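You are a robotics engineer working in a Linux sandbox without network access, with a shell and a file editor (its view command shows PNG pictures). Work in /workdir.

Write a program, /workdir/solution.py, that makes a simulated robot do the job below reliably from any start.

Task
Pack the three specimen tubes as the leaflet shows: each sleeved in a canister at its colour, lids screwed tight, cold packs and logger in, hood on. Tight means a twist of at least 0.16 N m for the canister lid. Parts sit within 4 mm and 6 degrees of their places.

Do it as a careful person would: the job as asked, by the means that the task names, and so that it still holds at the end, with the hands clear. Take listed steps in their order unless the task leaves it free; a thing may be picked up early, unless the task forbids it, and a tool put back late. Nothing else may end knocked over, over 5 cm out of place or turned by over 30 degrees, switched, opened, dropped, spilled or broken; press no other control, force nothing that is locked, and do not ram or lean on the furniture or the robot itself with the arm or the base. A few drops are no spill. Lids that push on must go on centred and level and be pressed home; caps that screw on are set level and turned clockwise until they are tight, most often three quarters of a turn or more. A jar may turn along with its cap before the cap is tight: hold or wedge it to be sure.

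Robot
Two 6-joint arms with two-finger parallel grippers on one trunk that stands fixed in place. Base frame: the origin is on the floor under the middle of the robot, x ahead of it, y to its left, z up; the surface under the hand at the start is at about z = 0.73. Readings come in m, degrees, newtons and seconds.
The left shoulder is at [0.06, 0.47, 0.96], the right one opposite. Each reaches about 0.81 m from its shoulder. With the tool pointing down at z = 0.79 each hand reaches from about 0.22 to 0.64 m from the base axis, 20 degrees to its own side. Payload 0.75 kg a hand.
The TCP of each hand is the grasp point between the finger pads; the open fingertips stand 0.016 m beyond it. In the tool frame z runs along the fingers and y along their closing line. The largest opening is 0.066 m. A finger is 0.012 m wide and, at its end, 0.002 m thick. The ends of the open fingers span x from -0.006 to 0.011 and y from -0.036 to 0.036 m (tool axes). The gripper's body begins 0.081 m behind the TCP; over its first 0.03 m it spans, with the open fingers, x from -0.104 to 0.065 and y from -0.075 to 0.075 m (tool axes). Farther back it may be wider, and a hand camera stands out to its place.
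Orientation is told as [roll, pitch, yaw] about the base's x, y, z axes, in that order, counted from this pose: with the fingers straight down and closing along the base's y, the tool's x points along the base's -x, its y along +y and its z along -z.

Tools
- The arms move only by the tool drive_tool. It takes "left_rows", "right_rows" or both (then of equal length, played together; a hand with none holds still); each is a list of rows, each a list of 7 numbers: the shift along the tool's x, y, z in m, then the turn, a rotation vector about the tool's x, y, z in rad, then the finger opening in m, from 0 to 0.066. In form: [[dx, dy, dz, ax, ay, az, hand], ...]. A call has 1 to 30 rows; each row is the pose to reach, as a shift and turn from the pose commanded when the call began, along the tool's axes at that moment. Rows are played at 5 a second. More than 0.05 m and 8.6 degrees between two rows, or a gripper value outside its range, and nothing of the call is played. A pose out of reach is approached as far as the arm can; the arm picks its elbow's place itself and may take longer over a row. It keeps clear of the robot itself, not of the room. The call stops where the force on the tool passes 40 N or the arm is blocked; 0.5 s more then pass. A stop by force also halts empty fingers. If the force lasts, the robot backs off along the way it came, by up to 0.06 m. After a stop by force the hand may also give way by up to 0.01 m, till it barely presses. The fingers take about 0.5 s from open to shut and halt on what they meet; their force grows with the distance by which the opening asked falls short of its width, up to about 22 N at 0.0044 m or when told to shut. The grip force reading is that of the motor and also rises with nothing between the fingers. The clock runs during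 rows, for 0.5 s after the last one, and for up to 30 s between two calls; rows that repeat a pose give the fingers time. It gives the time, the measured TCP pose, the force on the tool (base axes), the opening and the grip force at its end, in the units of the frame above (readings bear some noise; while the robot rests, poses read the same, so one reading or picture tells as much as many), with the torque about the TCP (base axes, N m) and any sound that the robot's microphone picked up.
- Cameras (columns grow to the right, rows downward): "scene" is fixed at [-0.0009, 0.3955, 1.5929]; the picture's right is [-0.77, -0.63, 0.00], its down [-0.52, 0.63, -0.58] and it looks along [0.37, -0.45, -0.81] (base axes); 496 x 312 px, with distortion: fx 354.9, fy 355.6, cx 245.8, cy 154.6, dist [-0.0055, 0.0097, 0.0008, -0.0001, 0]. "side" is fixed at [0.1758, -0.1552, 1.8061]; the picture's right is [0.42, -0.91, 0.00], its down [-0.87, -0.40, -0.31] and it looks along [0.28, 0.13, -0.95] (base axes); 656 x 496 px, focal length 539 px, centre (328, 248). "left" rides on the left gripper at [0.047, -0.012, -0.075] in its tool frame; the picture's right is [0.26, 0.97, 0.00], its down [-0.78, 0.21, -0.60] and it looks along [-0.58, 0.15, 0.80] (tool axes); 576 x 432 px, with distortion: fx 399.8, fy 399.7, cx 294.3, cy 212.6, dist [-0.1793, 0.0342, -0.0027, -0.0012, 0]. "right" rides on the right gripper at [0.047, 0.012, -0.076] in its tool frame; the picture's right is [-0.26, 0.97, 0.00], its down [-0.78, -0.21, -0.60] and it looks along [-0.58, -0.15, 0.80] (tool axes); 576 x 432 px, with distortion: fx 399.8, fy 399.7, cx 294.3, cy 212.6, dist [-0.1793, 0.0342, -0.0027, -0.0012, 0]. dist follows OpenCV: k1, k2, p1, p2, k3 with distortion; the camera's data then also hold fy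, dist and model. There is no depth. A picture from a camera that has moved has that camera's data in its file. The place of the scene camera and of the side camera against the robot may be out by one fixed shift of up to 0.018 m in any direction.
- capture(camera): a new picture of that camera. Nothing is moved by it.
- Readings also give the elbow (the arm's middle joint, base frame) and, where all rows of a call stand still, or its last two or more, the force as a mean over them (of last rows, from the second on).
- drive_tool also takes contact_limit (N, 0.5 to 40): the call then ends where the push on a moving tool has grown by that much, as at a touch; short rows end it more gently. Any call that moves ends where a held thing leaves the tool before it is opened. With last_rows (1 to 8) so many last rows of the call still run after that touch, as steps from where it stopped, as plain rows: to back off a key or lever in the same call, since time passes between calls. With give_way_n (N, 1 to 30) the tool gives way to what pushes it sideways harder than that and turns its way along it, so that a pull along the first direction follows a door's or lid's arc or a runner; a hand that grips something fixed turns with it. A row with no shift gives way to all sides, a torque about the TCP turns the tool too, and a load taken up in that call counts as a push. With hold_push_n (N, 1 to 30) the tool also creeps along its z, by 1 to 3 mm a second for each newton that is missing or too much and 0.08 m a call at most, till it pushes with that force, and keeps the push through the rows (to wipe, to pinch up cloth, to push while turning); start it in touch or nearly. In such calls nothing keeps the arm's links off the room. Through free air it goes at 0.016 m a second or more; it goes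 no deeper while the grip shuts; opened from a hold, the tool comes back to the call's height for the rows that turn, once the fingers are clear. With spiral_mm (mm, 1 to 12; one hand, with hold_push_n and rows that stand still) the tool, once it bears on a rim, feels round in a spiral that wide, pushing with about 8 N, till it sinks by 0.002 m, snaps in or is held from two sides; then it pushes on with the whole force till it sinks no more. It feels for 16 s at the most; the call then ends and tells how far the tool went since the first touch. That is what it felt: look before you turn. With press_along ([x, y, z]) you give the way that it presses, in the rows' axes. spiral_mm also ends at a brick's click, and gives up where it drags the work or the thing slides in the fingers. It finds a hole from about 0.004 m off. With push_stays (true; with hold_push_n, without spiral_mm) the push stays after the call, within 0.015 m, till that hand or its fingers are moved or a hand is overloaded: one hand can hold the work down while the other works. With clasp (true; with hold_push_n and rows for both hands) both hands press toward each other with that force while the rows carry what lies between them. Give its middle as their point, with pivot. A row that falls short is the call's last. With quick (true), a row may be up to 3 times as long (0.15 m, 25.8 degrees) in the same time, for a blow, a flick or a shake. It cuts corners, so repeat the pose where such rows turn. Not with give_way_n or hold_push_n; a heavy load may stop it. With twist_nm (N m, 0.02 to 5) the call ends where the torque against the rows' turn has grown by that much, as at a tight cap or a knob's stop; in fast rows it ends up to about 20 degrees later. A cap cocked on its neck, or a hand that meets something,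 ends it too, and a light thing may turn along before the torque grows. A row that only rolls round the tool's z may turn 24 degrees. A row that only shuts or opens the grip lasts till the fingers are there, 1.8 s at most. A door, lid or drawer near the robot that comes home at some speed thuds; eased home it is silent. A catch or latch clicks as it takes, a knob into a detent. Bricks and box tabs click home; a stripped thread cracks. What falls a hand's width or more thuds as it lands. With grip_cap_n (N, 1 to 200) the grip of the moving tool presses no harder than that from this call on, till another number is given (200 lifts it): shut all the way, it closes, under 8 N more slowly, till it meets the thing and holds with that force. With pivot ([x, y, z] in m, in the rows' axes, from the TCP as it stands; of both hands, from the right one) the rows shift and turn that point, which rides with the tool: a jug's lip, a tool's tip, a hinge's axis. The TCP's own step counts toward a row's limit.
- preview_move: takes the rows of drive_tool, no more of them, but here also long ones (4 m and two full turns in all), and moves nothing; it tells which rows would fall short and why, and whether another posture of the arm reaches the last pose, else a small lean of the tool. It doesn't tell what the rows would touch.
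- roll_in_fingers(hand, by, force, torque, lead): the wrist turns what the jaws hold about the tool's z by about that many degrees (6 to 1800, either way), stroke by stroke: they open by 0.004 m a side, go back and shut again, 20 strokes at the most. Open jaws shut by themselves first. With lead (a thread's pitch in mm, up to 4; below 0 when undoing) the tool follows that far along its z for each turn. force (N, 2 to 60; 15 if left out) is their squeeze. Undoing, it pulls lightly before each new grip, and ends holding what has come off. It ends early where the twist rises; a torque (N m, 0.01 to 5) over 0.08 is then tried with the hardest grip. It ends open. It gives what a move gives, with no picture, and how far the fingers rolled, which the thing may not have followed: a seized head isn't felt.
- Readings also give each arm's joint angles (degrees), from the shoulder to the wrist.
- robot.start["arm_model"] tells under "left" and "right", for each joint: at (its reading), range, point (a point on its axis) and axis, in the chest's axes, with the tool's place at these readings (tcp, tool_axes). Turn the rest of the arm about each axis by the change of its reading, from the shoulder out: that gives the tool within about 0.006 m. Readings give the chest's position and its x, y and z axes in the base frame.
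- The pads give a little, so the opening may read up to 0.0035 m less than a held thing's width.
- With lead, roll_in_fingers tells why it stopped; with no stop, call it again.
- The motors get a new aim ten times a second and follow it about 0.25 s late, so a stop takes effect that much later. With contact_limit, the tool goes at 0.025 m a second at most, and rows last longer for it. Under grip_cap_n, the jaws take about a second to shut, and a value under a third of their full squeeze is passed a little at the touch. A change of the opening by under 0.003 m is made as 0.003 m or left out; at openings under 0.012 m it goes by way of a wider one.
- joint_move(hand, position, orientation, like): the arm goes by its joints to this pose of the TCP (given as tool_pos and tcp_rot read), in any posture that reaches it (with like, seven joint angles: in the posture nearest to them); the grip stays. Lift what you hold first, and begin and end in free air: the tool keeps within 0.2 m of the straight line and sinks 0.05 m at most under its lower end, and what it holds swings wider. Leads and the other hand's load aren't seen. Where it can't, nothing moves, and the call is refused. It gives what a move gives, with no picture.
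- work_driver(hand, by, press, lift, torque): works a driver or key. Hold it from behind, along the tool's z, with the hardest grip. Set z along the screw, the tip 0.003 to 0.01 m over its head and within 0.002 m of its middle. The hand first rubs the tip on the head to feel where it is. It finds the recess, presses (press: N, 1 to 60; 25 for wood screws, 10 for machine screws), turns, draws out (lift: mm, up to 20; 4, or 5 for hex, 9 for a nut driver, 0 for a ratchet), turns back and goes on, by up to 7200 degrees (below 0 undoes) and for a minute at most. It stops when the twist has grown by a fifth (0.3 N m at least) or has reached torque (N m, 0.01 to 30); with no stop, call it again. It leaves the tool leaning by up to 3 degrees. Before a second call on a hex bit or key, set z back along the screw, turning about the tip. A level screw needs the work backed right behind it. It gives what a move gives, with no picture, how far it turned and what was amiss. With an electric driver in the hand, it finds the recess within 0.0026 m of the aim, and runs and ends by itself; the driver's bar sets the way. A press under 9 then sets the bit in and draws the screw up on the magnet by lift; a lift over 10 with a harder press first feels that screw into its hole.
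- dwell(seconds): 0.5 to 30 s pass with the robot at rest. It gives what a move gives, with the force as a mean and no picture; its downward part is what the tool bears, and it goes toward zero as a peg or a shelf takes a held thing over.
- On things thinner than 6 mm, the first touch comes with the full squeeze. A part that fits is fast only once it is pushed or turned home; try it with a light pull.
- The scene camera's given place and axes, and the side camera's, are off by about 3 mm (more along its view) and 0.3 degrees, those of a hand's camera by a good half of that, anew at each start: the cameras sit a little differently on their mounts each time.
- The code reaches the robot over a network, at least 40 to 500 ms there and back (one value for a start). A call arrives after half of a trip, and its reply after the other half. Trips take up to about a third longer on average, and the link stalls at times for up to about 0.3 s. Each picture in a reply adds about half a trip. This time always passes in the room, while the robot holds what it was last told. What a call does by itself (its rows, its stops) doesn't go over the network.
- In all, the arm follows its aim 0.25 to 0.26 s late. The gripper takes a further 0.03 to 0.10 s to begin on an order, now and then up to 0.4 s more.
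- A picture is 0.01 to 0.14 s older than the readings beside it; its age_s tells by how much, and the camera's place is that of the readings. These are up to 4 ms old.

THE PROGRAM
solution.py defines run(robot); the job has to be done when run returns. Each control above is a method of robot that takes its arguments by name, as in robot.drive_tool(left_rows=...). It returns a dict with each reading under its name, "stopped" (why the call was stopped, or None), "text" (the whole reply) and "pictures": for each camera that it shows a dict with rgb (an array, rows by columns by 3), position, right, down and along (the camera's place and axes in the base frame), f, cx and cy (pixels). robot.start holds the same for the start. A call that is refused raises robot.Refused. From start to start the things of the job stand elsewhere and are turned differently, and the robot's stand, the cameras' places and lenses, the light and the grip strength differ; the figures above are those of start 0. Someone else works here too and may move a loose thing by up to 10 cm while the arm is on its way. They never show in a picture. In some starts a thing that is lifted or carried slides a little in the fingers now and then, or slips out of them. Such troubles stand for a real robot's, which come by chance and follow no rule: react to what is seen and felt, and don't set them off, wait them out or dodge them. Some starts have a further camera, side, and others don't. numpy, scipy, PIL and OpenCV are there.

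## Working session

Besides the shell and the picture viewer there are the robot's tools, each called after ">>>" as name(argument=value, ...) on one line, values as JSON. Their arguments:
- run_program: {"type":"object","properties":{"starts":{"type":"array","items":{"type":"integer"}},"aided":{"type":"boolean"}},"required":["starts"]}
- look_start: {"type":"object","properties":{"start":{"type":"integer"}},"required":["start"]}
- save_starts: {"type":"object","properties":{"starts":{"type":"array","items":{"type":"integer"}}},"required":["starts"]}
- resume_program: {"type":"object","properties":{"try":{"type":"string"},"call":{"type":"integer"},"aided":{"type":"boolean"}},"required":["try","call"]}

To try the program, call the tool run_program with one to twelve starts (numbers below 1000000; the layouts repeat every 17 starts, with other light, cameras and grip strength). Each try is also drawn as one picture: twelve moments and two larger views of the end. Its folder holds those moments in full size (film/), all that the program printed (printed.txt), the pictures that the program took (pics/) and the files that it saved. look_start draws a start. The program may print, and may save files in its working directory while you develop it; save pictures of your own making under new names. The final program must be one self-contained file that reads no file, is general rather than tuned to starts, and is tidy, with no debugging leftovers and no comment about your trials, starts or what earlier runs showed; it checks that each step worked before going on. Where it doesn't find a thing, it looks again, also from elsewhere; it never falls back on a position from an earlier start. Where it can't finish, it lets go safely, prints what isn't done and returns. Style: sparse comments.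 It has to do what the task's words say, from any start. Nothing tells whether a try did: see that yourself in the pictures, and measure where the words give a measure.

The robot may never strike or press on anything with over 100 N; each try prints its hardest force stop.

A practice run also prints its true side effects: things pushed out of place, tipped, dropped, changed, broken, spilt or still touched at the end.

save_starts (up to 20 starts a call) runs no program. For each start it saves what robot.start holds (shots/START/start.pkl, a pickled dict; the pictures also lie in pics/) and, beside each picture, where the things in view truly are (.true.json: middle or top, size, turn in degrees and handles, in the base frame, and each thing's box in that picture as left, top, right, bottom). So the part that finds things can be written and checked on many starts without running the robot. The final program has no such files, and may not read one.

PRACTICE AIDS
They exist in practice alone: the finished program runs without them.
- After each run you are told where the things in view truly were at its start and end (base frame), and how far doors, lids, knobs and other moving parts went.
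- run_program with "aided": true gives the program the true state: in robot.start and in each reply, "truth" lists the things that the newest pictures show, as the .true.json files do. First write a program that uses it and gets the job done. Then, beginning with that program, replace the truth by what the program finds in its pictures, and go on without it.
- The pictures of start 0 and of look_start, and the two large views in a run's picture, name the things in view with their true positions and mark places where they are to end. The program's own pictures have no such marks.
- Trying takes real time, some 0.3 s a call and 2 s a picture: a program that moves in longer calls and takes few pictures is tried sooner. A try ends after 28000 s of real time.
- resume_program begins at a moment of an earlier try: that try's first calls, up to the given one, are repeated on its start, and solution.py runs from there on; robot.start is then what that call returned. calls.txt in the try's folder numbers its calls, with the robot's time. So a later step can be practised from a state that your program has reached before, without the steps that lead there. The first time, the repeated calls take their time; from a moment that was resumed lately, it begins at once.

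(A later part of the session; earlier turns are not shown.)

```bash
cd /workdir && cat src/z_dev.py build.py && cat src/a_kin.py src/c_model.py
```

```text
# ---- dev only
import pickle, time, os, sys
np.set_printoptions(precision=2, suppress=True, linewidth=200)
NOTES = []
def note(*a):
    s = ' '.join(str(x) for x in a); NOTES.append(s)
    if os.environ.get('V'): print(s)
def show(T):
    e = Rotation.from_matrix(T[:3, :3])
    return '(%.1f %.1f %.1f | yaw %.1f tilt %.1f)' % (*(T[:3, 3] / MM), math.atan2(T[1, 0], T[0, 0]) / DEG, between(T[:3, 2], EZ) / DEG)
def mmdeg(d): return np.round(np.r_[d[:3] / MM, d[3:] / DEG], 1)
def overlay(sight, pic, chosen=None, s=1.5):
    im = cv2.resize(pic.rgb[..., ::-1].copy(), None, fx=s, fy=s, interpolation=cv2.INTER_CUBIC)
    B = sight.bodies(pic, *(chosen or []))
    for ch, col in ((sight.fixtures, (255, 255, 0)), (chosen or sight.parts, (255, 0, 255))):
        if ch:
            for u in Outline(pic, B, ch, 4.0).uv: cv2.circle(im, tuple(np.round(((u + 0.5) * s - 0.5) * 8).astype(int).tolist()), 6, col, -1, cv2.LINE_AA, 3)
    return im
class Rec:
    def __init__(self, robot):
        self.r, self.start, self.Refused, self.log = robot, robot.start, robot.Refused, []
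    def __getattr__(self, name):
        def f(**k):
            try: rep = getattr(self.r, name)(**k)
            except self.Refused as e:
                self.log.append((name, k, str(e))); note('REFUSED', name, e); raise
            c = dict(rep); c['pictures'] = {n: {a: b for a, b in p.items() if a != 'rgb'} for n, p in (rep.get('pictures') or {}).items()}
            self.log.append((name, k, c)); NOTES.append('#%d %s %s' % (len(self.log), name, k.get('camera') or rep.get('stopped') or ''))
            return rep
        return f
class Done(BaseException): pass
class Replay:
    class Refused(Exception): pass
    def __init__(self, folder):
        import glob
        self.start, self.log = pickle.load(open(folder + '/log.pkl', 'rb')); self.i = 0
        files = sorted(glob.glob(folder + '/pics/*.png'), key=lambda f: int(f.split('/')[-1].split('_')[0]))
        files = [f for f in files if not f.split('/')[-1].startswith('000_')]
        self.files = dict(zip([i for i, l in enumerate(self.log) if l[0] == 'capture'], files)); self.stop = 1e9
    def reply(self, i):
        n, k, rep = self.log[i]
        if n == 'capture': rep['pictures'][k['camera']]['rgb'] = cv2.imread(self.files[i])[..., ::-1]
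        return rep
    def __getattr__(self, name):
        def f(**k):
            if self.i >= min(len(self.log), self.stop): raise Done('end')
            n, k0, rep = self.log[self.i]
            if n != name or set(k) != set(k0): raise Done('diverged at %d: %s %s vs %s %s' % (self.i + 1, name, list(k), n, list(k0)))
            self.i += 1
            if isinstance(rep, str): raise self.Refused(rep)
            return self.reply(self.i - 1)
        return f
def recorded(main):
    def run(robot):
        import traceback
        r = Rec(robot); t = time.process_time()
        try: main(r)
        except Exception as e: print('CRASH', repr(e)[:100]); NOTES.append(traceback.format_exc())
        finally:
            pickle.dump((dict(robot.start), r.log), open('log.pkl', 'wb')); open('notes.txt', 'w').write('\n'.join(NOTES) + '\n')
            print('cpu %.0f' % (time.process_time() - t), 'setbacks', sum('SETBACK' in n for n in NOTES))
    return run
if 'run' in globals(): run_final = run; run = recorded(run)
import glob,sys,re
def source(dev=True,extra=None):
    s=''.join(open(f).read() for f in sorted(glob.glob('/workdir/src/[a-y]_*.py')))
    if dev: s+='\n\n'+open('/workdir/src/z_dev.py').read()+('\n'+open(extra).read() if extra else '')
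    else: s=''.join(l for l in s.splitlines(True) if not l.rstrip().endswith('#dev'))
    return s
if __name__=='__main__':
    a=sys.argv[1:]; s=source(a[:1]!=['final'],a[0] if a and a[0]!='final' else None); compile(s,'solution.py','exec'); open('/workdir/solution.py','w').write(s); print(len(s.splitlines()),'lines')
"""Packs three specimen tubes into the shipper, in the order of the leaflet.

The world frame has its origin on the table under the middle of the tray. Lengths are in m, except in the shapes.
"""
import copy
import functools
import itertools
import math

import cv2
import numpy as np
from scipy.spatial.transform import Rotation

DEG, MM = math.pi / 180, 0.001
EYE = np.eye(3)
EX, EY, EZ = EYE


class Setback(Exception):
    """A step did not work and may be tried again."""


# ---------------------------------------------------------------- geometry

def vec(*a):
    return np.array(a, float)


def norm(v):
    return np.sqrt(np.sum(np.square(v), -1))


def unit(v):
    return v / np.maximum(norm(v), 1e-12)[..., None]


def spin(axis, angle):
    R = np.zeros(np.shape(angle) + (3, 3))
    i, j = (axis + 1) % 3, (axis + 2) % 3
    R[..., axis, axis] = 1
    R[..., i, i] = R[..., j, j] = np.cos(angle)
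    R[..., j, i], R[..., i, j] = np.sin(angle), -np.sin(angle)
    return R


def rx(angle):
    return spin(0, angle)


def ry(angle):
    return spin(1, angle)


def rz(angle):
    return spin(2, angle)


def rot(v):
    return cv2.Rodrigues(np.asarray(v, float))[0]


def rotvec(R):
    return Rotation.from_matrix(R).as_rotvec()


def between(a, b):
    return np.arccos(np.clip(np.sum(a * b, -1), -1, 1))


def pose(p=(0, 0, 0), R=EYE):
    T = np.zeros(np.broadcast_shapes(np.shape(p)[:-1], np.shape(R)[:-2]) + (4, 4))
    T[..., :3, :3], T[..., :3, 3], T[..., 3, 3] = R, p, 1
    return T


def inv(T):
    R = T[..., :3, :3].swapaxes(-1, -2)
    return pose(-(R @ T[..., :3, 3:])[..., 0], R)


def apply(T, pts):
    if np.ndim(pts) == 1:
        return T[..., :3, :3] @ pts + T[..., :3, 3]
    return pts @ T[..., :3, :3].swapaxes(-1, -2) + T[..., None, :3, 3]


def shifted(T, d):
    return pose(T[..., :3, 3] + d, T[..., :3, :3])


def backed(T, distance):
    return shifted(T, -distance * T[..., :3, 2])


def nudged(T, d):
    """T shifted by d[:3] and turned by d[3:] about its own origin, in world axes."""
    return pose(T[:3, 3] + d[:3], rot(d[3:]) @ T[:3, :3])


def gap(A, B):
    """The nudge that takes B to A."""
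    return np.r_[A[:3, 3] - B[:3, 3], rotvec(A[:3, :3] @ B[:3, :3].T)]


def turned(T, centre, R):
    return pose(centre - R @ centre, R) @ T


def levelled(T, axis):
    """T turned the shortest way until its given axis points up."""
    up = T[:3, :3] @ axis
    return nudged(T, np.r_[0, 0, 0, unit(np.cross(up, EZ)) * between(up, EZ)])


def grid(*axes):
    return np.stack(np.meshgrid(*axes, indexing='ij'), -1).reshape(-1, len(axes))


# ---------------------------------------------------------------- arm kinematics, in the shoulder's frame

DOWN = np.diag([-1.0, 1, -1])
FLANGE = np.array([[0.0, 0, 1], [0, 1, 0], [-1, 0, 0]])
UPPER, FORE, TOOL = vec(0.06, 0, 0.3), 0.3, 0.1998
UPPER_LEN, UPPER_LEAN = norm(UPPER), math.atan2(0.06, 0.3)
Q_LOW = vec(-110, -75, -67, -165, 6, -165) * DEG
Q_HIGH = vec(110, 69.3, 80, 165, 118, 165) * DEG
Q_RESERVE = vec(8, 5, 14, 12, 8, 12) * DEG


def from_rpy(rpy):
    r, p, y = np.asarray(rpy) * DEG
    return rz(y) @ ry(p) @ rx(r) @ DOWN


def to_rpy(R):
    return Rotation.from_matrix(R @ DOWN).as_euler('xyz', degrees=True)


def chain(q):
    """Tool pose, a point on each joint's axis, and these axes."""
    R1 = rz(q[..., 0])
    R2 = R1 @ ry(q[..., 1])
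    R3 = R2 @ ry(q[..., 2])
    R4 = R3 @ rx(q[..., 3])
    R5 = R4 @ ry(q[..., 4])
    R = R5 @ rx(q[..., 5]) @ FLANGE
    elbow = R2 @ UPPER
    wrist = elbow + FORE * R3[..., 0]
    points = np.stack([0 * elbow, 0 * elbow, elbow, wrist, wrist, wrist], -2)
    axes = np.stack([R1[..., 2], R1[..., 1], R1[..., 1], R3[..., 0], R4[..., 1], R5[..., 0]], -2)
    return pose(wrist + TOOL * R[..., 2], R), points, axes


def fk(q):
    return chain(q)[0]


def twists(axes, points, at):
    """How a pose at the point at is nudged by turns about these axes."""
    return np.vstack([np.cross(axes, at - points).T, axes.T])


def ik(T):
    """Joint angles with the elbow up; nan out of reach."""
    w = T[..., :3, 3] - TOOL * T[..., :3, 2]
    d = norm(w)
    with np.errstate(invalid='ignore'):
        lift = np.arccos((UPPER_LEN ** 2 + d * d - FORE ** 2) / (2 * UPPER_LEN * d))
        bend = np.arccos((d * d - UPPER_LEN ** 2 - FORE ** 2) / (2 * UPPER_LEN * FORE))
    q1 = np.arctan2(w[..., 1], w[..., 0])
    q2 = np.arctan2(norm(w[..., :2]), w[..., 2]) - lift - UPPER_LEAN
    q3 = bend + UPPER_LEAN - math.pi / 2
    M = ry(-q2 - q3) @ rz(-q1) @ T[..., :3, :3] @ FLANGE.T
    return np.stack([q1, q2, q3, np.arctan2(M[..., 1, 0], -M[..., 2, 0]), np.arccos(np.clip(M[..., 0, 0], -1, 1)),
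                     np.arctan2(M[..., 0, 1], M[..., 0, 2])], -1)


def weight_torques(q, load):
    """Torque of the arm's own weight and of a load (kg) on each joint."""
    T, points, axes = chain(q)
    elbow, wrist = points[..., 2, :], points[..., 3, :]
    masses = ((0.8, 0.7 * elbow, 2), (0.75, 0.45 * elbow + 0.55 * wrist, 3), (0.1, wrist + 0.04 * T[..., :3, 2], 5),
              (0.65, apply(T, vec(-0.025, 0, -0.1)), 6), (load, T[..., :3, 3], 6))
    return sum(np.sum(axes * np.cross(at[..., None, :] - points, -9.81 * mass * EZ), -1) * (np.arange(6) < joints)
               for mass, at, joints in masses)


def leaning(heading, tilt, roll=0.0):
    """Tool axes with the fingers pointing toward heading, tilt off the vertical."""
    return rz(heading) @ ry(-tilt) @ DOWN @ rz(roll)


# ---------------------------------------------------------------- the bench, its parts and the gripper

MAT_TOP, RACK_FLOOR, TRAY_FLOOR, LEDGE, TRAY_TOP = 8, 12, 24, 44, 59
MAT_X, MAT_Y, MAT_BORDER = (-195, 138.6), (-426, 430), 5
TABLE_FRONT, TABLE_LEFT = -255, 500
POCKETS = [(0, 78), (0, 0), (0, -78)]
SLOTS = [(57, 63), (57, -63), (-57, 63), (-57, -63)]
LOGGER_SLOT, LABEL_X = (-57, 0), -35
TUBE_HOLES = [(105, 210), (105, 290), (105, 370)]
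RACK_SLOTS = [(x, y) for x in (-153, -97) for y in (-227, -343)]
STAND = (-155, -60)
COLOURS = {'red': (240, 35, 40), 'yellow': (250, 220, 55), 'green': (22, 190, 65)}
WHITE, SLATE, GREY = (235, 228, 222), (40, 45, 62), (130, 128, 130)


def tray_shape(labels):
    holes = []
    for lx, ly, (x, y) in ([(47.1, 47.1, p) for p in POCKETS] + [(19.5, 84.4, p) for p in SLOTS]
                           + [(17.3, 27.4, LOGGER_SLOT)]):
        holes += [Solid(rect(lx, ly, x, y), TRAY_FLOOR, TRAY_TOP - 1.99, (125, 122, 125), (35, 38, 48), edges='lb'),
                  Solid(rect(lx, ly, x, y), TRAY_TOP - 2, TRAY_TOP + 0.01, WHITE, GREY, rect(lx + 4, ly + 4, x, y), '')]
    return Shape([Solid(rect(186, 260.2), MAT_TOP, LEDGE, WHITE, (55, 65, 75), edges='lw'),
                  Solid(rect(152.2, 226.5), LEDGE - 0.1, TRAY_TOP - 2, WHITE, (60, 62, 70), edges='lb'),
                  Solid(rect(152.2, 226.5), TRAY_TOP - 2, TRAY_TOP, WHITE, GREY, rect(148.2, 222.5), '')]
                 + [Solid(rect(11.3, 33.4, LABEL_X, y), TRAY_TOP - 1, TRAY_TOP + 0.1, COLOURS[name], edges='l')
                    for name, (_, y) in zip(labels, POCKETS)], holes)


def slab(xs, ys, z0, z1, top, wall=None, edges='l'):
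    return Shape([Solid(rect(np.ptp(xs), np.ptp(ys), np.mean(xs), np.mean(ys)), z0, z1, top, wall, edges=edges)])


def rack(lx, ly, x, y, top):
    return Body(Shape([Solid(rect(lx, ly, x, y), MAT_TOP, top, SLATE, (18, 20, 28))]), slop=0.8 * MM)


MAT = Body(slab(MAT_X, MAT_Y, 0, MAT_TOP, (110, 150, 130), (110, 150, 130)), slop=2 * MM)
TABLE = Body(slab((TABLE_FRONT, 700), (-1500, TABLE_LEFT), -30, 0, (190, 182, 182)), slop=4 * MM)
RACKS = [rack(33.5, 199, 105.4, 290.5, 36.7), rack(92, 220, -125, -285.3, 22.8), rack(35.5, 47.4, *STAND, 23.2)]
PEDESTAL = Shape([Solid(rect(520, 960, -140), -360, -113, SLATE), Solid(circle(212), -114, -65, SLATE)])
LEAFLET = Body(slab((0, 40), (-300, 300), 0, 340, WHITE), pose((0.15, 0, 0), ry(22 * DEG)))


class Kind:
    """A sort of part: its shape, its turns about z that look alike, the axes that may point up and its grips."""

    def __init__(self, name, shape, turns, ups, grips, mass, stands=False):
        self.name, self.shape, self.mass, self.stands = name, shape, mass, stands
        self.detour = 2.5
        self.round = turns > 4
        self.turns = pose(R=rz(np.arange(turns) * 2 * math.pi / turns))
        self.ups, self.half = ups, shape.hi[2]
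        self.grips, self.widths, self.costs = map(np.array, zip(*grips))
        fine = clearance(apply(self.grips, PALM), 0.0, [Body(shape)]) > 3 * MM
        self.grips, self.widths, self.costs = self.grips[fine], self.widths[fine], self.costs[fine]
        rings = [(s.low, s.high) for s in shape.solids]
        self.skin = np.vstack([(a + t * (b - a))[::4 if len(a) > 16 else 1] for a, b in rings for t in (0, 0.5, 1)])
        if not self.round:
            self.skin = np.vstack([self.skin] + [box_points(s.middle - s.half, s.middle + s.half, 0.03)
                                                 for s in shape.solids[:1]])

    def height(self, T):
        """How far the origin lies above the lowest point."""
        return -(self.shape.corners @ T[2, :3]).min()


def box_points(lo, hi, step):
    pts = grid(*(np.linspace(a, b, int((b - a) / step) + 2) for a, b in zip(lo, hi)))
    return pts[(np.isclose(pts, lo) | np.isclose(pts, hi)).any(1)]


def grips(frame, width, points, leans=range(-105, 106, 7), shorts=(0, 5, 9), cost=0.0):
    """Tool poses that close along the y of frame on points (x, y, z, cost), leaning off its z."""
    return [(pose(vec(*p[:3]) * MM, frame @ ry(lean * DEG) @ DOWN) @ pose(vec(-2, 0, -4 - short) * MM),
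             width * MM, cost + p[3] + 0.02 * short ** 2) for p in points for lean in leans for short in shorts]


def on_axis(*heights):
    return [(0, 0, z, cost) for z, cost in heights]


FINGER_Z = vec(16, 12, 7, 1, -6, -14, -22, -31, -40, -50, -60, -70)
FINGER = np.vstack([np.c_[np.interp(FINGER_Z, (-60, 16), x), np.interp(FINGER_Z, (-70, 16), y), FINGER_Z]
                    for x in ((-35, -6), (-5, 2.5), (25, 11)) for y in ((0, 0), (42, 3))]) * MM
FINGERTIP = vec(2.5, 0, 16) * MM
BLOCKS = [((-38, -75, -115), (20, 75, -73)), ((-104, -22, -125), (-38, 22, -77)), ((20, -28, -105), (62, 28, -75))]
PALM = np.vstack([box_points(vec(*lo) * MM, vec(*hi) * MM, 0.024) for lo, hi in BLOCKS])
PALM = PALM[PALM[:, 2] > -0.106]


def finger_points(opening):
    half = FINGER + (0, opening / 2, 0)
    return np.vstack([half, half * (1, -1, 1)])


@functools.lru_cache(100)
def gripper_shape(opening, grow=0.0):
    """Fingers in slices, and the blocks behind them."""
    def cut(z, side):
        x = [np.interp(z, (-60, 16), ends) for ends in ((-35 - grow, -6 - grow), (25 + grow, 11 + grow))]
        y = np.interp(z, (-70, 16), (42, 3))
        return rect(x[1] - x[0], y + grow, np.mean(x), side * (opening / MM + y + grow) / 2)
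    levels = (-70, 16 + grow) if grow else (-70, -50, -34, -20, -8, 4, 16)
    fingers = [Solid(cut(a, side), a, b, SLATE, high=cut(b, side))
               for a, b in zip(levels, levels[1:]) for side in (1, -1)]
    blocks = [slab((lo[0], hi[0]), (lo[1], hi[1]), lo[2], hi[2], SLATE).solids[0] for lo, hi in BLOCKS]
    return Shape(fingers + blocks + [Solid(rect(70, 70), -230, -110, SLATE)])


IVORY, FOAM, ORANGE, BLUE = (225, 215, 200), (165, 168, 185), (250, 120, 50), (45, 140, 245)
CHARCOAL, INK, NAVY = (45, 48, 62), (12, 16, 27), (35, 85, 240)
CANISTER = Kind(
    'canister',
    Shape([Solid(rect(46, 46, cut=3.4), -33, 18.6, IVORY, (120, 125, 115)),
           Solid(circle(44), 18, 33, IVORY, (150, 150, 140), edges='lw')],
          [Solid(circle(37.1), -30, 33.1, (100, 100, 100), (55, 57, 62), edges='l')]),
    4, (EZ, EY, -EZ), grips(EYE, 46, on_axis((16, 0.3), (11, 0), (0, 0), (-12, 0.2))), 0.04, True)
SLEEVE = Kind(
    'sleeve',
    Shape([Solid(circle(35.3), -36, 38, FOAM, (65, 75, 90), edges='lw'),
           Solid(circle(32), -38, -36, FOAM, (65, 75, 90), circle(35.3), 'b')],
          [Solid(circle(18), -35, 38.1, (15, 15, 22), (15, 15, 22), edges='l')]),
    24, (EZ, EY, -EZ), grips(EYE, 35.3, on_axis((33, 0.6), (28, 0.2), (20, 0), (5, 0), (-12, 0.2))), 0.01, True)
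TUBES = {name: Kind(
    name + ' tube',
    Shape([Solid(circle(16.5), -42, -13, (150, 135, 95), (115, 105, 80), edges='w'),
           Solid(circle(13), -44, -42, (150, 135, 95), (115, 105, 80), circle(16.5), 'b'),
           Solid(circle(16.5), -13, 30, (170, 170, 175), (135, 140, 155), edges='w'),
           Solid(circle(17.1), 29, 44, colour, vec(*colour) * 0.6)]),
    24, (EZ, EY), grips(EYE, 17, on_axis((38, 0.2), (33, 0), (20, 0), (0, 0), (-20, 0.2))), 0.015)
    for name, colour in COLOURS.items()}
LID = Kind(
    'lid',
    Shape([Solid(circle(51.7), -25, 25, ORANGE, (160, 55, 15))],
          [Solid(circle(45), -25.1, 22, (110, 40, 12), (70, 22, 8), edges='b')]),
    24, (EZ, EY, -EZ), grips(EYE, 52, on_axis((17, 0.3), (10, 0), (0, 0), (-10, 0.2))), 0.03, True)
PACK = Kind(
    'cold pack',
    Shape([Solid(rect(83, 18, cut=3.3), -30, 30, BLUE, (8, 50, 130), edges='blw'),
           Solid(rect(83, 18, cut=3.3), 30, 33, BLUE, (30, 120, 230), rect(77, 12, cut=1.6), 'l'),
           Solid(rect(77, 12, cut=1.6), -33, -30, BLUE, (8, 50, 130), rect(83, 18, cut=3.3), 'b'),
           Solid(rect(56, 18.1), 14, 24, (130, 185, 245), (35, 70, 140), edges='')]),
    2, (EZ, EY, EX, -EZ),
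    grips(EYE, 18, [(x, 0, z, (x / 30) ** 2 + c) for x in (0, -15, 15, -28, 28) for z, c in ((24, 0.3), (16, 0))]
          + [(x, 0, 25, 3.0) for x in (-36, 36)], range(-91, 92, 7), (0, 6))
    + [grip for a in (90, -90) for grip in grips(rx(a * DEG), 66, [(0, 0, 0, 0)], (-14, -7, 0, 7, 14), (14,), -3.0)],
    0.08)
LOGGER = Kind(
    'logger',
    Shape([Solid(rect(26, 16, cut=2), -32, 32, CHARCOAL, INK),
           Solid(rect(26, 16, cut=2), 32, 34, CHARCOAL, INK, rect(22, 12, cut=0.9), ''),
           Solid(rect(22, 12, cut=0.9), -34, -32, CHARCOAL, INK, rect(26, 16, cut=2), 'b'),
           Solid(rect(20, 0.1, 0, -8), 17, 29, (150, 175, 160), (55, 80, 85)),
           Solid(rect(7, 1, 0, -8), 6.5, 13.5, (30, 160, 70), (12, 70, 40), edges='')]),
    1, (EZ, EY, -EY, EX, -EX),
    [grip for k in range(4) for grip in grips(rz(k * 90 * DEG), 26 if k % 2 else 16,
                                              on_axis((29, 0.4), (24, 0.1), (10, 0), (-10, 0.2)))], 0.03)
HOOD = Kind(
    'hood',
    Shape([Solid(rect(259.6, 185, cut=2), -63, 37.1, (245, 240, 235), (65, 75, 85)),
           Solid(rect(79.5, 19.6, cut=2), 37, 61, NAVY, (5, 20, 110), edges='bw'),
           Solid(rect(79.5, 19.6, cut=2), 61, 63, NAVY, (25, 70, 220), rect(75.5, 15.6, cut=1), 'b')]),
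    1, (EZ,),
    [grip for k in (0, 2) for grip in grips(rz(k * 90 * DEG), 20, [(x, 0, 54, (x / 10) ** 2) for x in (0, -8, 8)],
                                            range(-63, 64, 3), (0, 3))], 0.25)


HOMES = {PACK: RACK_SLOTS, LOGGER: [STAND], **{kind: TUBE_HOLES for kind in TUBES.values()}}
ACROSS = rz(-90 * DEG)


class Part(Body):
    """goal is where it is meant to go, placed whether it sits there, and vague whether it needs a closer look.

    odds are the evidence for its pose and for those, turned about, that have the same outline.
    """

    def __init__(self, kind, T):
        super().__init__(kind.shape, T, 0.35 * MM)
        self.kind = kind
        self.holder, self.goal, self.placed = None, None, False
        self.merit, self.seen, self.vague = 0.0, 0, False
        self.odds = np.zeros({SLEEVE: 2, LID: 2, LOGGER: 4}.get(kind, 0))
```

```bash
cd /workdir && cat src/d_arm.py
```

```text
# ---------------------------------------------------------------- one arm: its calibration and its motion

FULL_OPEN = 0.066
SAG_PER_NM = vec(0, 0.155, 0.157, 0.55, 0.3, 0.3) * DEG
FRICTION = vec(0.15, 0.2, 0.4, 0.16, 0.17, 0.18) * DEG
FRICTION_PER_NM = vec(0, 0.08, 0, 0, 0, 0) * DEG
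MODEL_DOUBT = np.r_[[0.015] * 3, vec(0.5, 0.5, 1.5, 1, 0.7, 0.7, 3, 2.5, 2.5) * DEG, [0.002] * 3, [0.2 * DEG] * 3]
LINK_RADII = np.r_[[0.05] * 4, [0.045] * 7, 0.04, 0.04]


def covariance(shift, turn):
    """From spreads in mm and degrees, each one number or three."""
    return np.diag(np.r_[np.ones(3) * shift * MM, np.ones(3) * turn * DEG] ** 2)


VIEW_NOISE = covariance(0.35, 0.08)


def eased(n):
    t = np.arange(1, n + 1) / n
    return t * t * (3 - 2 * t)


class Arm:
    """Joint angles q are as read; the true tool pose is base * fk(q + bias), learnt from the hand camera."""

    def __init__(self, robot, name, world):
        self.robot, self.name = robot, name
        self.side = 1 if name == 'left' else -1
        self.shoulder = pose((0.06, 0.47 * self.side, 0.96))
        self.opening, self.part, self.hold, self.first_hold = FULL_OPEN, None, None, None
        self.read(robot.start)
        self.command, self.adrift = self.reading, True
        self.sag, self.friction = np.zeros(6), FRICTION
        self.read_mount = inv(self.reading) @ Picture(robot.start['pictures'][name]).read
        self.given_base = inv(world) @ self.shoulder
        self.base, self.bias, self.mount = self.given_base, np.zeros(6), self.read_mount
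        self.doubt, self.views = np.diag(MODEL_DOUBT ** 2), []
        self.home = ik(pose((0.2, -0.04 * self.side, 0.12), leaning(0, 0)))
        self.other = None

    def read(self, reply):
        a, flip = np.asarray(reply[self.name + '_joint angles']), -self.side
        self.q = vec(flip * a[0], a[1], a[3] - 90, flip * a[4], a[5], flip * a[6]) * DEG
        self.width = reply[self.name + '_width']
        self.force = np.asarray(reply[self.name + '_wrist_force'])
        self.moment = np.asarray(reply[self.name + '_moment'])
        self.reading = pose(reply[self.name + '_tool_pos'], from_rpy(reply[self.name + '_tcp_rot']))
        self.sharpen(self.reading, 0.04)

    def sharpen(self, reading, turn):
        """Takes the rounding out of the joint angles with the help of a tool pose."""
        T, points, axes = chain(self.q)
        J, W = twists(axes, points, T[:3, 3]), np.linalg.inv(covariance(0.05, turn))
        miss = gap(inv(self.shoulder) @ reading, T)
        self.q = self.q + np.linalg.solve(J.T @ W @ J + np.eye(6) / (0.04 * DEG) ** 2, J.T @ W @ miss)
        if self.part and self.part.holder is self:
            self.part.T = self.tool() @ self.hold

    def tool(self, q=None):
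        return self.base @ fk((self.q if q is None else q) + self.bias)

    def solve(self, T):
        """Joint angles for tool poses; nan where there are none."""
        q = ik(inv(self.base) @ T) - self.bias
        return np.where(((q > Q_LOW) & (q < Q_HIGH)).all(-1, keepdims=True), q, np.nan)

    def camera(self, q):
        """The camera's pose and how it changes with the calibration."""
        T, points, axes = chain(q + self.bias)
        T = self.base @ T @ self.mount
        at, R = T[:3, 3], T[:3, :3]
        return T, np.hstack([np.eye(6)[:, :3], twists(EYE, self.base[:3, 3], at),
                             twists(axes @ self.base[:3, :3].T, apply(self.base, points), at), np.kron(np.eye(2), R)])

    def learn(self, q, T, information, slope):
        """Adds a view whose edges put the camera near T, and fits the calibration to all views."""
        damp = np.linalg.inv(np.eye(6) + information @ VIEW_NOISE)
        A, b = damp @ information, damp @ slope
        self.views.append((q, T, A, b, np.linalg.pinv(A + 1e-3 * np.eye(6))))
        for rounds in range(4 if len(self.views) < 10 else 1):
            hessian = np.diag(MODEL_DOUBT ** -2)
            gradient = -hessian @ np.r_[gap(self.base, self.given_base), self.bias,
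                                        gap(inv(self.read_mount) @ self.mount, pose())]
            for k, (q, T, A, b, spread) in enumerate(self.views):
                expected, H = self.camera(q)
                pull = b - A @ gap(expected, T)
                fresh = rounds == 0 and k == len(self.views) - 1
                weight = 1 if fresh else 1 / (1 + pull @ spread @ pull / 40)
                hessian, gradient = hessian + weight * H.T @ A @ H, gradient + weight * H.T @ pull
            self.doubt = np.linalg.inv(hessian)
            step = self.doubt @ gradient
            self.base, self.bias = nudged(self.base, step[:6]), self.bias + step[6:12]
            self.mount = self.mount @ pose(step[12:15], rot(step[15:]))

    def links(self, q):
        """Centres of spheres of LINK_RADII along the arm."""
        T, points, _ = chain(q + self.bias)
        elbow, wrist = points[..., 2:3, :], points[..., 3:4, :]
        t = np.linspace(0, 1, 7)[:, None]
        return apply(self.base, np.concatenate([elbow * vec(0.3, 0.5, 0.7, 0.85)[:, None], elbow + t * (wrist - elbow),
                                                wrist + vec(0.035, 0.07)[:, None] * T[..., None, :3, 2]], -2))

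    def spheres(self, q, opening, hold=None, kind=None):
        """Points and radii that stand for the arm, its gripper and what it holds."""
        pts = [finger_points(opening), PALM] + ([apply(hold, kind.skin)] if kind else [])
        radii = np.concatenate([np.full(len(p), r) for p, r in zip(pts, (0, 5 * MM, 0))] + [LINK_RADII])
        return np.concatenate([apply(self.tool(q), np.vstack(pts)), self.links(q)], -2), radii

    def bodies(self, q=None, opening=None, grow=0.0):
        """The gripper and the links as bodies."""
        q = self.q if q is None else q
        links = self.links(q)
        found = [Body(gripper_shape(round(self.width if opening is None else opening, 3), grow), self.tool(q))]
        for a, b in ((self.base[:3, 3], links[4]), (links[4], links[10])):
            link = Shape([Solid(rect(90, 90), -45, norm(b - a) / MM + 45, SLATE)])
            found.append(Body(link, pose(a, levelled(pose(), unit(b - a))[:3, :3].T)))
        return found

    def aims(self, q, ways):
        """The joint commands that bring soft, sticking joints to q, as they move the given ways."""
        torques = weight_torques(q, self.part.kind.mass if self.part else 0.0)
        return q - SAG_PER_NM * torques - self.sag + ways * (self.friction + FRICTION_PER_NM * np.abs(torques))

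    def call(self, control, **options):
        try:
            reply = getattr(self.robot, control)(**options)
        except self.robot.Refused as refusal:
            raise Setback(f'{control} was refused: {refusal}') from refusal
        self.read(reply)
        self.other.read(reply)
        return reply

    def lose_track(self):
        self.command, self.adrift = self.shoulder @ fk(self.aims(self.q, 0)), True

    def regain_track(self):
        """In free air, makes the commanded pose known again; rows are counted from it."""
        if self.adrift:
            q = np.clip(self.q, Q_LOW, Q_HIGH - vec(0, 1, 0, 0, 0, 0) * DEG)
            command = self.shoulder @ fk(self.aims(q, 0))
            like = np.insert(q / DEG * vec(-self.side, 1, 1, -self.side, 1, -self.side) + (0, 0, 90, 0, 0, 0), 2, 0)
            self.call('joint_move', hand=self.name, position=command[:3, 3].tolist(),
                      orientation=to_rpy(command[:3, :3]).tolist(), like=like.tolist())
            self.command, self.adrift = command, False

    def rows(self, commands):
        local = inv(self.command) @ commands
        return np.c_[local[:, :3, 3], rotvec(local[:, :3, :3]), np.full(len(local), self.opening)]

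    def commands(self, path, slight=0.015 * DEG):
        """The poses to command for joint angles, and the way in which each joint moves last.

        A joint's friction is made up for where it moves by more than slight in a row.
        """
        full = np.vstack([self.q, path])
        ways = np.tanh(np.diff(full, axis=0) / slight)
        ways[-1] = np.tanh((path[-1] - full[max(len(path) - 3, 0)]) / (2 * slight))
        aims = self.aims(path, ways)
        filled = [self.command]
        for command in self.shoulder @ fk(np.vstack([aims, aims[-1], self.aims(path[-1], 0)])):
            d = gap(command, filled[-1])
            n = int(max(norm(d[:3]) / 0.049, norm(d[3:]) / (8.4 * DEG))) + 1
            filled += [nudged(filled[-1], d * k / n) for k in range(1, n)] + [command]
        return np.array(filled[1:]), ways[-1]

    def reaches(self, path):
        """Whether the robot would let the arm follow these joint angles."""
        if np.isnan(path).any():
            return False
        rows = self.rows(self.commands(path)[0])
        rows = rows[np.linspace(0, len(rows) - 1, min(len(rows), 30)).astype(int)]
        return 'short by' not in self.robot.preview_move(**{self.name + '_rows': rows.tolist()})['text']

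    def send(self, commands, **options):
        """Plays commanded poses (base frame); returns why they were cut short, or None."""
        while len(commands):
            rows = self.rows(commands[:30])
            rows = rows[:1 + np.argmax(np.r_[norm(rows[1:, 3:6]) > 2.8, True])]
            reply = self.call('drive_tool', **{self.name + '_rows': rows.tolist()}, **options)
            stopped = reply['stopped'] or next((line for line in reply['text'].split('\n') if 'short by' in line), None)
            if stopped:
                self.lose_track()
                return stopped
            self.command, commands = commands[len(rows) - 1], commands[len(rows):]
        return None

    def play(self, path, free=False, slight=0.015 * DEG, **options):
        """Follows joint angles, one set to a row; in free air it learns how the joints fall short."""
        if np.isnan(path).any():
            raise Setback(f'out of the {self.name} arm\'s reach')
        start = self.q
        commands, ways = self.commands(path, slight)
        stopped = self.send(commands, **options)
        if free and not stopped and norm(gap(self.tool(), self.tool(path[-1])) * (1, 1, 1, 0.2, 0.2, 0.2)) > 0.02:
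            self.lose_track()
            return f'the {self.name} hand is off its course'
        if free and not stopped and not self.adrift:
            error = np.clip(self.q - path[-1], -0.4 * DEG, 0.4 * DEG) * (np.abs(path[-1] - start) > 0.5 * DEG)
            note('servo', self.name, (self.q - path[-1]) / DEG, ways.round(), mmdeg(gap(self.tool(), self.tool(path[-1]))))  #dev
            self.sag, self.friction = self.sag + 0.1 * error, self.friction - 0.08 * error * ways
        return stopped

    def set_fingers(self, opening, squeeze=200):
        self.opening = float(np.clip(opening, 0, FULL_OPEN))
        return self.send(np.array([self.command] * (2 if opening else 5)), grip_cap_n=squeeze)

    def swing(self, a, b, step=0.036):
        """Rows along a straight line in joint space."""
        T = fk(a + np.linspace(0, 1, 7)[:, None] * (b - a))
        length = max(norm(np.diff(T[:, :3, 3], axis=0)).max() * 6, 0.25 * np.abs(b - a).max(),
                     0.32 * 6 * norm(rotvec(T[1:, :3, :3] @ T[:-1, :3, :3].swapaxes(1, 2))).max())
        return a + eased(int(1.4 * length / step) + 2)[:, None] * (b - a)

    def line(self, A, B, step=0.012):
        """Rows along a straight line of the tool; they hold nan where it is out of reach."""
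        d = gap(B, A)
        n = int(1.4 * max(norm(d[:3]), 0.32 * norm(d[3:])) / step) + 2
        return self.solve(np.array([nudged(A, d * t) for t in eased(n)]))

    def glide(self, T, step=0.012, **options):
        path = self.line(self.tool(), T, step)
        if np.isnan(path[-1]).any():
            raise Setback(f'out of the {self.name} arm\'s reach')
        return self.play(path[~np.isnan(path).any(1)], **options)

    def trail(self, poses, step):
        """Rows through tool poses in straight lines."""
        return np.vstack([self.line(A, B, step) for A, B in zip([self.tool()] + poses, poses)])

    def take(self, part):
        """Notes that the fingers hold a part as it now stands."""
        self.hold = inv(self.tool()) @ part.T
        self.first_hold = self.first_hold if self.part is part else self.hold
        self.part, part.holder = part, self

    def give_up(self):
        if self.part.holder is self:
            self.part.holder = None
        self.part = self.hold = None

    def miss(self, T, point):
        """How far a point that rides with the tool is from where the tool pose T would have it."""
        return apply(T, point) - apply(self.tool(), point)

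    def settle(self, T, point=vec(0, 0, 0), tolerance=1.0 * MM):
        """Goes to T in free air, and again while a point that rides with the tool is not where T has it."""
        for _ in range(3):
            stopped = self.glide(T, 0.008, free=True)
            note('settle', self.name, (self.miss(T, point) / MM).round(1))  #dev
            if stopped or norm(self.miss(T, point) * (1, 1, 0.4)) < tolerance:
                break
        return stopped
```

```bash
cd /workdir && sed -n 1,300p src/e_see.py
```

```text
# ---------------------------------------------------------------- seeing

TABLE_HEIGHT = 0.73
ZONE = np.array([[-0.275, -0.56], [0.15, 0.52]])
ON_TABLE = np.array([[TABLE_FRONT * MM, ZONE[0, 1] - 0.03], [ZONE[1, 0], TABLE_LEFT * MM + 0.004]])
LEVELS = vec(0, MAT_TOP, RACK_FLOOR, TRAY_FLOOR, TRAY_TOP) * MM
LOOSE = covariance((3, 3, 3), (6, 6, 6))
HOLLOW = 0.125
FLIPS = pose(R=np.array([EYE, rx(math.pi), ry(math.pi), rz(math.pi)]))
SLID = covariance((2.5, 2.5, 0.2), (0.3, 0.3, 5))
SHIFTED = covariance((3, 3, 1), (1, 1, 4))


def overhead(pic, xs, ys, z):
    """Pixels and tones of a level plane."""
    uv = pic.project(grid(xs, ys, [z])).reshape(len(xs), len(ys), 2)
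    return uv, tone(pic.sample(uv)).astype(np.float32)


def find_bench(pic):
    """The world's pose in the base frame, from the green mat and the tray's holes, and how well they match."""
    cell = 0.004
    xs, ys = np.arange(-0.1, 1.05, cell), np.arange(-0.9, 0.9, cell)
    uv, shade = overhead(pic, xs, ys, TABLE_HEIGHT + MAT_TOP * MM)
    green = np.clip((shade[..., 2] / 2 - 0.75 * shade[..., 1] - 0.05) / 0.06, 0, 1) * pic.within(uv)
    light = np.maximum(overhead(pic, xs, ys, TABLE_HEIGHT + TRAY_TOP * MM)[1][..., 0], 4.4)
    cells = grid(np.arange(-75, 76), np.arange(-125, 126), [0]) * cell
    best = (-1, None)
    for yaw in np.arange(-20, 20.1, 1) * DEG:
        local = cells @ rz(yaw)
        beyond = MAT.shape.solids[0].distance(local + MAT_TOP * MM * EZ)
        tray = (np.abs(local[:, :2]) < (0.074, 0.111)).all(1)
        mat = np.where(tray, -1.0, np.where(beyond < 1e-6, 1.0, -2.0 * (beyond < 0.05)))
        face = np.min([hole.distance(local[tray] + 0.05 * EZ) for hole in tray_shape(COLOURS).holes], 0) > 0.001
        holes = np.zeros(len(cells))
        holes[tray] = face - face.mean()
        mat, holes = (t.reshape(151, 251).astype(np.float32) for t in (mat, holes))
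        score = (cv2.matchTemplate(green.astype(np.float32), mat, cv2.TM_CCORR) / np.sum(mat > 0)
                 + cv2.matchTemplate(light, holes, cv2.TM_CCORR) / np.sum(holes ** 2) / 2)
        i, j = np.unravel_index(score.argmax(), score.shape)
        if score[i, j] > best[0]:
            best = (score[i, j], pose((xs[i + 75], ys[j + 125], TABLE_HEIGHT), rz(yaw)))
    return best[1], best[0]


def likeness(seen, expected):
    chroma = 0.16 + 0.3 * norm(expected[..., 1:])
    d = seen - expected
    light = d[..., 0] / np.where(d[..., 0] < 0, 0.8, 0.6)
    return np.exp(-0.5 * (light ** 2 + (norm(d[..., 1:]) / chroma) ** 2))


def resting(kind, up):
    T = levelled(pose(), up if up[2] > -1 else unit(up + 1e-9 * EY))
    return shifted(T, kind.height(T) * EZ)


def ground(xy):
    """Height of what a part would lie on."""
    x, y = xy[..., 0] / MM, xy[..., 1] / MM
    mat = (x > MAT_X[0]) & (x < MAT_X[1]) & (y > MAT_Y[0]) & (y < MAT_Y[1])
    return np.where((np.abs(x) < 76) & (np.abs(y) < 113), TRAY_TOP, mat * MAT_TOP) * MM


class Sight:
    """What is known of the bench, and the ways to learn more from pictures."""

    def __init__(self):
        self.tray = Body(tray_shape(COLOURS), slop=0.25 * MM)
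        self.fixtures = [self.tray, MAT, TABLE] + RACKS
        self.parts = []
        self.stencils = {}

    def bodies(self, pic, *extra):
        return list(dict.fromkeys(self.fixtures + self.parts + pic.screens + list(extra)))

    def look(self, arm):
        """A picture from the hand's camera, placed by the fixtures that it shows."""
        pic = Picture(arm.robot.capture(camera=arm.name)['pictures'][arm.name])
        arm.sharpen(pic.read @ inv(arm.read_mount), 0.01)
        self.place_camera(pic, arm)
        return pic

    def place_camera(self, pic, arm):
        pic.q = arm.q
        expected, H = arm.camera(arm.q)
        doubt = H @ arm.doubt @ H.T + VIEW_NOISE
        prior = np.linalg.inv(doubt)
        others = arm.other.bodies(grow=4.0)
        own = gripper_shape(round(arm.width, 3), 2.5)

        def put(T):
            pic.T, pic.screens = T, others + [Body(own, T @ inv(arm.mount))]

        put(expected)
        spread = pic.f[0] * (np.trace(doubt[3:, 3:]) + np.trace(doubt[:3, :3]) / 0.09) ** 0.5
        wide = spread > 10
        fits = []
        for T in self.sweep(pic, min(2 * spread, 72)) if wide else [expected]:
            put(T)
            stages = [covariance(5, 0.7), covariance(2.5, 0.3), covariance(1, 0.1)] if wide else [doubt]
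            for stage in stages:
                outline = Outline(pic, self.bodies(pic), self.fixtures, 7.0)
                if len(outline) < 25:
                    break
                d, A, support = align([(outline, -outline.rates(pic, pic.T[:3, 3]), pic)], prior,
                                      gap(pic.T, expected), stage)
                put(nudged(pic.T, d))
            else:
                fits.append((support.mean(), support.sum(), pic.T, A))
        pic.support, count, T, A = max(fits, key=lambda fit: fit[0], default=(0, 0, expected, None))
        pic.sure = pic.support > 0.4 and count > (60 if wide else 15)
        put(T if pic.sure else expected)
        if pic.sure:
            arm.learn(arm.q, T, A, prior @ gap(T, expected))

    def sweep(self, pic, reach):
        """The likeliest camera poses, by sliding and rolling the fixtures' outline over the picture."""
        outline = Outline(pic, self.bodies(pic), self.fixtures, 10.0)
        if len(outline) < 25:
            return []
        shade = tone(cv2.GaussianBlur(pic.rgb.astype(np.float32), (0, 0), 2)).astype(np.float32)
        slopes = [cv2.Sobel(shade, -1, 1, 0), cv2.Sobel(shade, -1, 0, 1)]
        shifts = grid(*[np.arange(-reach, reach + 1, 3)] * 2)
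        found = []
        for roll in np.arange(-4, 4.1) * min(reach / 30, 2) * DEG:
            T = pic.T @ pose(R=rz(roll))
            uv = pic.project(outline.pts, T)[:, None] + shifts
            rise = sum(np.einsum('nkc,nc->nk', pic.sample(uv, slope), unit(outline.step) * outline.normal[:, k:k + 1])
                       for k, slope in enumerate(slopes))
            score = (np.tanh(1.5 * rise) * pic.within(uv)).sum(0)
            du, dv = shifts[score.argmax()] / pic.f
            found.append((score.max(), T @ pose(R=ry(-du) @ rx(dv))))
        return [T for _, T in sorted(found, key=lambda f: -f[0])[:3]]

    def fit(self, part, pics, doubt, rounds=2):
        """Moves a part to where its edges show; returns how well they do on all sides of it."""
        start, prior = part.T, np.linalg.inv(doubt)
        for k in range(rounds):
            outlines = [(Outline(pic, self.bodies(pic, part), [part], 4.0, part in self.parts), pic) for pic in pics]
            terms = [(o, o.rates(pic, part.at), pic) for o, pic in outlines if len(o) > 5]
            part.seen = sum(len(term[0]) for term in terms)
            if part.seen < 12:
                return 0.0
            d, _, support = align(terms, prior, gap(part.T, start), doubt * 0.3 ** k)
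            part.T = nudged(part.T, d)
        support = support * np.concatenate([np.ones(len(o)) if pic.mask is None else
                                            pic.sample(o.uv[None], pic.mask)[0] / 100 for o, _, pic in terms])
        outward = unit(np.vstack([J[:, :3] * np.sign(np.sum(J[:, :3] * (o.pts - part.at), 1))[:, None]
                                  for o, J, _ in terms])) @ part.T[:3, :3]
        sides = np.maximum(np.c_[outward, -outward], 0) ** 4
        shares = (support @ sides + support.mean()) / (sides.sum(0) + 1)
        return float(np.exp(np.log(shares + 1e-3).mean()))

    def colour_match(self, part, pics):
        """How well the pixels that a part should cover have its colours."""
        found = []
        for pic in pics:
            uv = pic.project(apply(part.T, part.shape.corners))
            uv = uv if uv.min() > -900 else np.array([(0, 0), (pic.w, pic.h)])
            lo, hi = np.maximum(uv.min(0), 2), np.minimum(uv.max(0), (pic.w - 3, pic.h - 3))
            if (hi - lo).min() > 4:
                uv = grid(*(np.linspace(a, b, 22) for a, b in zip(lo, hi)))
                bodies = self.bodies(pic, part)
                _, colour, who = trace(bodies, pic.T[:3, 3], pic.rays(uv))
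                on = who == bodies.index(part)
                found.append(likeness(tone(pic.sample(uv[None])[0]), tone(colour))[on])
        return np.concatenate(found).mean() if sum(map(len, found)) else 0.0

    def rest(self, part, pics):
        """Sets a part level on the surface under it where the pictures agree with that."""
        up = max(np.vstack([EYE, -EYE]), key=lambda axis: part.T[2, :3] @ axis)
        if part.kind.round and abs(up[2]) < 1:
            up = unit(part.T[2, :3] * (1, 1, 0))
        T = levelled(part.T, up)
        foot = T[2, 3] - part.kind.height(T)
        under = ground(apply(T, part.kind.skin * 0.8))
        sunk = [z for z in LEVELS[2:4] if any(norm(T[:2, 3] - vec(*p) * MM) < 0.004
                                              for p in (POCKETS + SLOTS + [LOGGER_SLOT] if z > 0.02 else
                                                        TUBE_HOLES + RACK_SLOTS + [STAND]))]
        floor = sunk[0] if sunk and foot < sunk[0] + 0.01 else under.max()
        tilt = between(part.T[2, :3], up)
        if abs(foot - floor) < 4 * MM and tilt < (5 if sunk or np.ptp(under) == 0 else 2.5) * DEG:
            part.T = shifted(T, (floor - foot) * EZ)
            return self.fit(part, pics, SLID)
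        propped = np.ptp(under) > 0 or clearance(apply(part.T, part.kind.skin), 0.0, RACKS + [self.tray]
                                                 + [p for p in self.parts if p is not part]) < 4 * MM
        return self.fit(part, pics, LOOSE * 0.3) * (0.9 if propped else 0.6)

    def judge(self, kind, T, pics):
        """A part fitted from a rough pose, and its merit."""
        part = Part(kind, T)
        if self.fit(part, pics, LOOSE, 2) < 0.25:
            return 0.0, part
        edges = self.rest(part, pics)
        return edges * self.colour_match(part, pics) ** 0.5 * min(1.0, part.seen / 40), part

    def merit(self, part, pics, doubt):
        return self.fit(part, pics, doubt, 3) * self.colour_match(part, pics) ** 0.15 * min(1.0, part.seen / 40)

    def strict_merit(self, part, pics):
        return self.merit(part, pics, LOOSE) * self.colour_match(part, pics) ** 0.35

    def best_fit(self, part, pics, starts, doubt, favour=0.04):
        """Fits a known part from each of some poses, until one does well; the first pose is favoured."""
        found = []
        for k, T in enumerate(starts):
            part.T = T
            merit = self.merit(part, pics, doubt)
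            found.append((merit + favour * (k == 0), merit, part.T, part.seen))
            if found[-1][0] > 0.76:
                break
        _, merit, part.T, part.seen = max(found, key=lambda f: f[0])
        return merit

    def follow(self, body, pics, doubt):
        """Updates the pose of something that can only have shifted a little."""
        T = body.T
        if self.fit(body, pics, doubt) < 0.4:
            body.T = T

    def has_slid(self, part, pic):
        """Whether a part fits a picture clearly better some way along one of its sides."""
        T = part.T
        starts = [shifted(T, length * MM * unit(axis * (1, 1, 0)))
                  for axis in T[:3, :3].T if abs(axis[2]) < 0.7 for length in (-13, 13, -26, 26)]
        self.best_fit(part, [pic], [T] + starts, SHIFTED, 0.08)
        there, part.T = part.at, T
        return norm(there - part.at) > 0.011

    def gone(self, pic):
        """The loose parts whose places a picture shows without them."""
        found = []
        for part in self.parts:
            if not part.holder and not part.placed:
                T = part.T
                merit = self.merit(part, [pic], SLID)
                if part.seen > 45 and merit < (0.38 if part.kind is HOOD else 0.2):
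                    found.append(part)
                    note('gone', part.kind.name, show(T), round(merit, 2), part.seen)  #dev
                part.T = T
        return found

    def in_sight(self, part, pic, pts, normal):
        """Which points on a face of a part a picture shows, if it shows that face."""
        rays = pts.reshape(-1, 3) - pic.T[:3, 3]
        clear = trace(self.bodies(pic, part), pic.T[:3, 3], unit(rays))[0] > norm(rays) - 0.004
        return clear.reshape(pts.shape[:-1]) & pic.within(pic.project(pts)) & (-unit(rays[0]) @ normal > 0.3)

    def hollowness(self, part, T, pic):
        """Evidence that the opening is where a pose has it: the shade then bends on the way out from the middle."""
        hole = part.shape.holes[0]
        rim, end = (hole.half[0] + part.shape.hi[0]) / 2, np.sign(hole.middle[2])
        spokes = rz(np.arange(96) * math.pi / 48)[:, None, :, 0] * np.linspace(rim - 0.012, rim + 0.001, 27)[:, None]
        pts = apply(T, spokes + end * part.kind.half * EZ)
        seen = self.in_sight(part, pic, pts[2::4, 1::3], end * T[:3, 2]).all(1)
        if seen.sum() <= 12:
            return 0.0
        light = tone(pic.sample(pic.project(pts)))[..., 0].reshape(24, 4, 9, 3).mean((1, 3))[seen]
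        bend = np.median(np.ptp(light - np.linspace(light[:, 0], light[:, -1], 9).T, axis=1))
        return np.clip(math.log(bend / HOLLOW + 1e-6), -1.5, 1.5)

    def glow(self, part, T, pic):
        """Evidence that the logger's display is where a pose has it: it is lighter than the rest of that face."""
        pts = apply(T, grid(np.arange(-6, 7, 2), [-8], np.r_[20:27, -14:0:2]) * MM).reshape(7, 2, 7, 3).swapaxes(0, 1)
        pts = pts.reshape(2, -1, 3)
        seen = self.in_sight(part, pic, pts, -T[:3, 1])
        if seen.sum(1).min() < 16:
            return 0.0
        display, case = (np.median(light[on]) for light, on in zip(tone(pic.sample(pic.project(pts)))[..., 0], seen))
        return np.clip((display - case - 0.35) / 0.2, -1.5, 1.5)

    def turn_about(self, part, pics):
        """Turns a part about if its opening or its display proves to be elsewhere; returns whether it did."""
        sign = self.glow if part.kind is LOGGER else self.hollowness
        odds = part.odds + [sum(sign(part, T, pic) for pic in pics) for T in part.T @ FLIPS[:len(part.odds)]]
        best = int(odds.argmax()) if len(odds) else 0
        if len(odds): note('orient', part.kind.name, show(part.T), part.odds, odds)  #dev
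        part.T = part.T @ FLIPS[best]
        part.odds = np.maximum(odds[np.arange(len(odds)) ^ best] - odds.max(initial=-np.inf), -3.5)
        return best > 0

    def read_labels(self, pics):
        """The colours of the labels beside the three pockets."""
        def match(labels):
            spots = [grid(LABEL_X + vec(-3, 0, 3), y + vec(-10, 0, 10), [TRAY_TOP]) * MM for _, y in POCKETS]
            return sum(np.sum(pic.within(uv) * likeness(tone(pic.sample(uv)), tone(vec(*COLOURS[name]))))
                       for name, spot in zip(labels, spots) for pic in pics for uv in [pic.project(spot[None])])
        labels = max(itertools.permutations(COLOURS), key=match)
        self.tray.shape = tray_shape(labels)
        return labels

    def judge_tilted(self, kind, T, pics):
        """As judge, but a part at the mat's edge may also lean outward."""
        found = [self.judge(kind, T, pics)]
        top = T[:3, 3] + kind.height(T) * EZ
        for outward in (EX, -EX, EY, -EY):
            if kind is not HOOD and ground(top - 0.05 * outward) > ground(top + 0.01 * outward) == 0:
```

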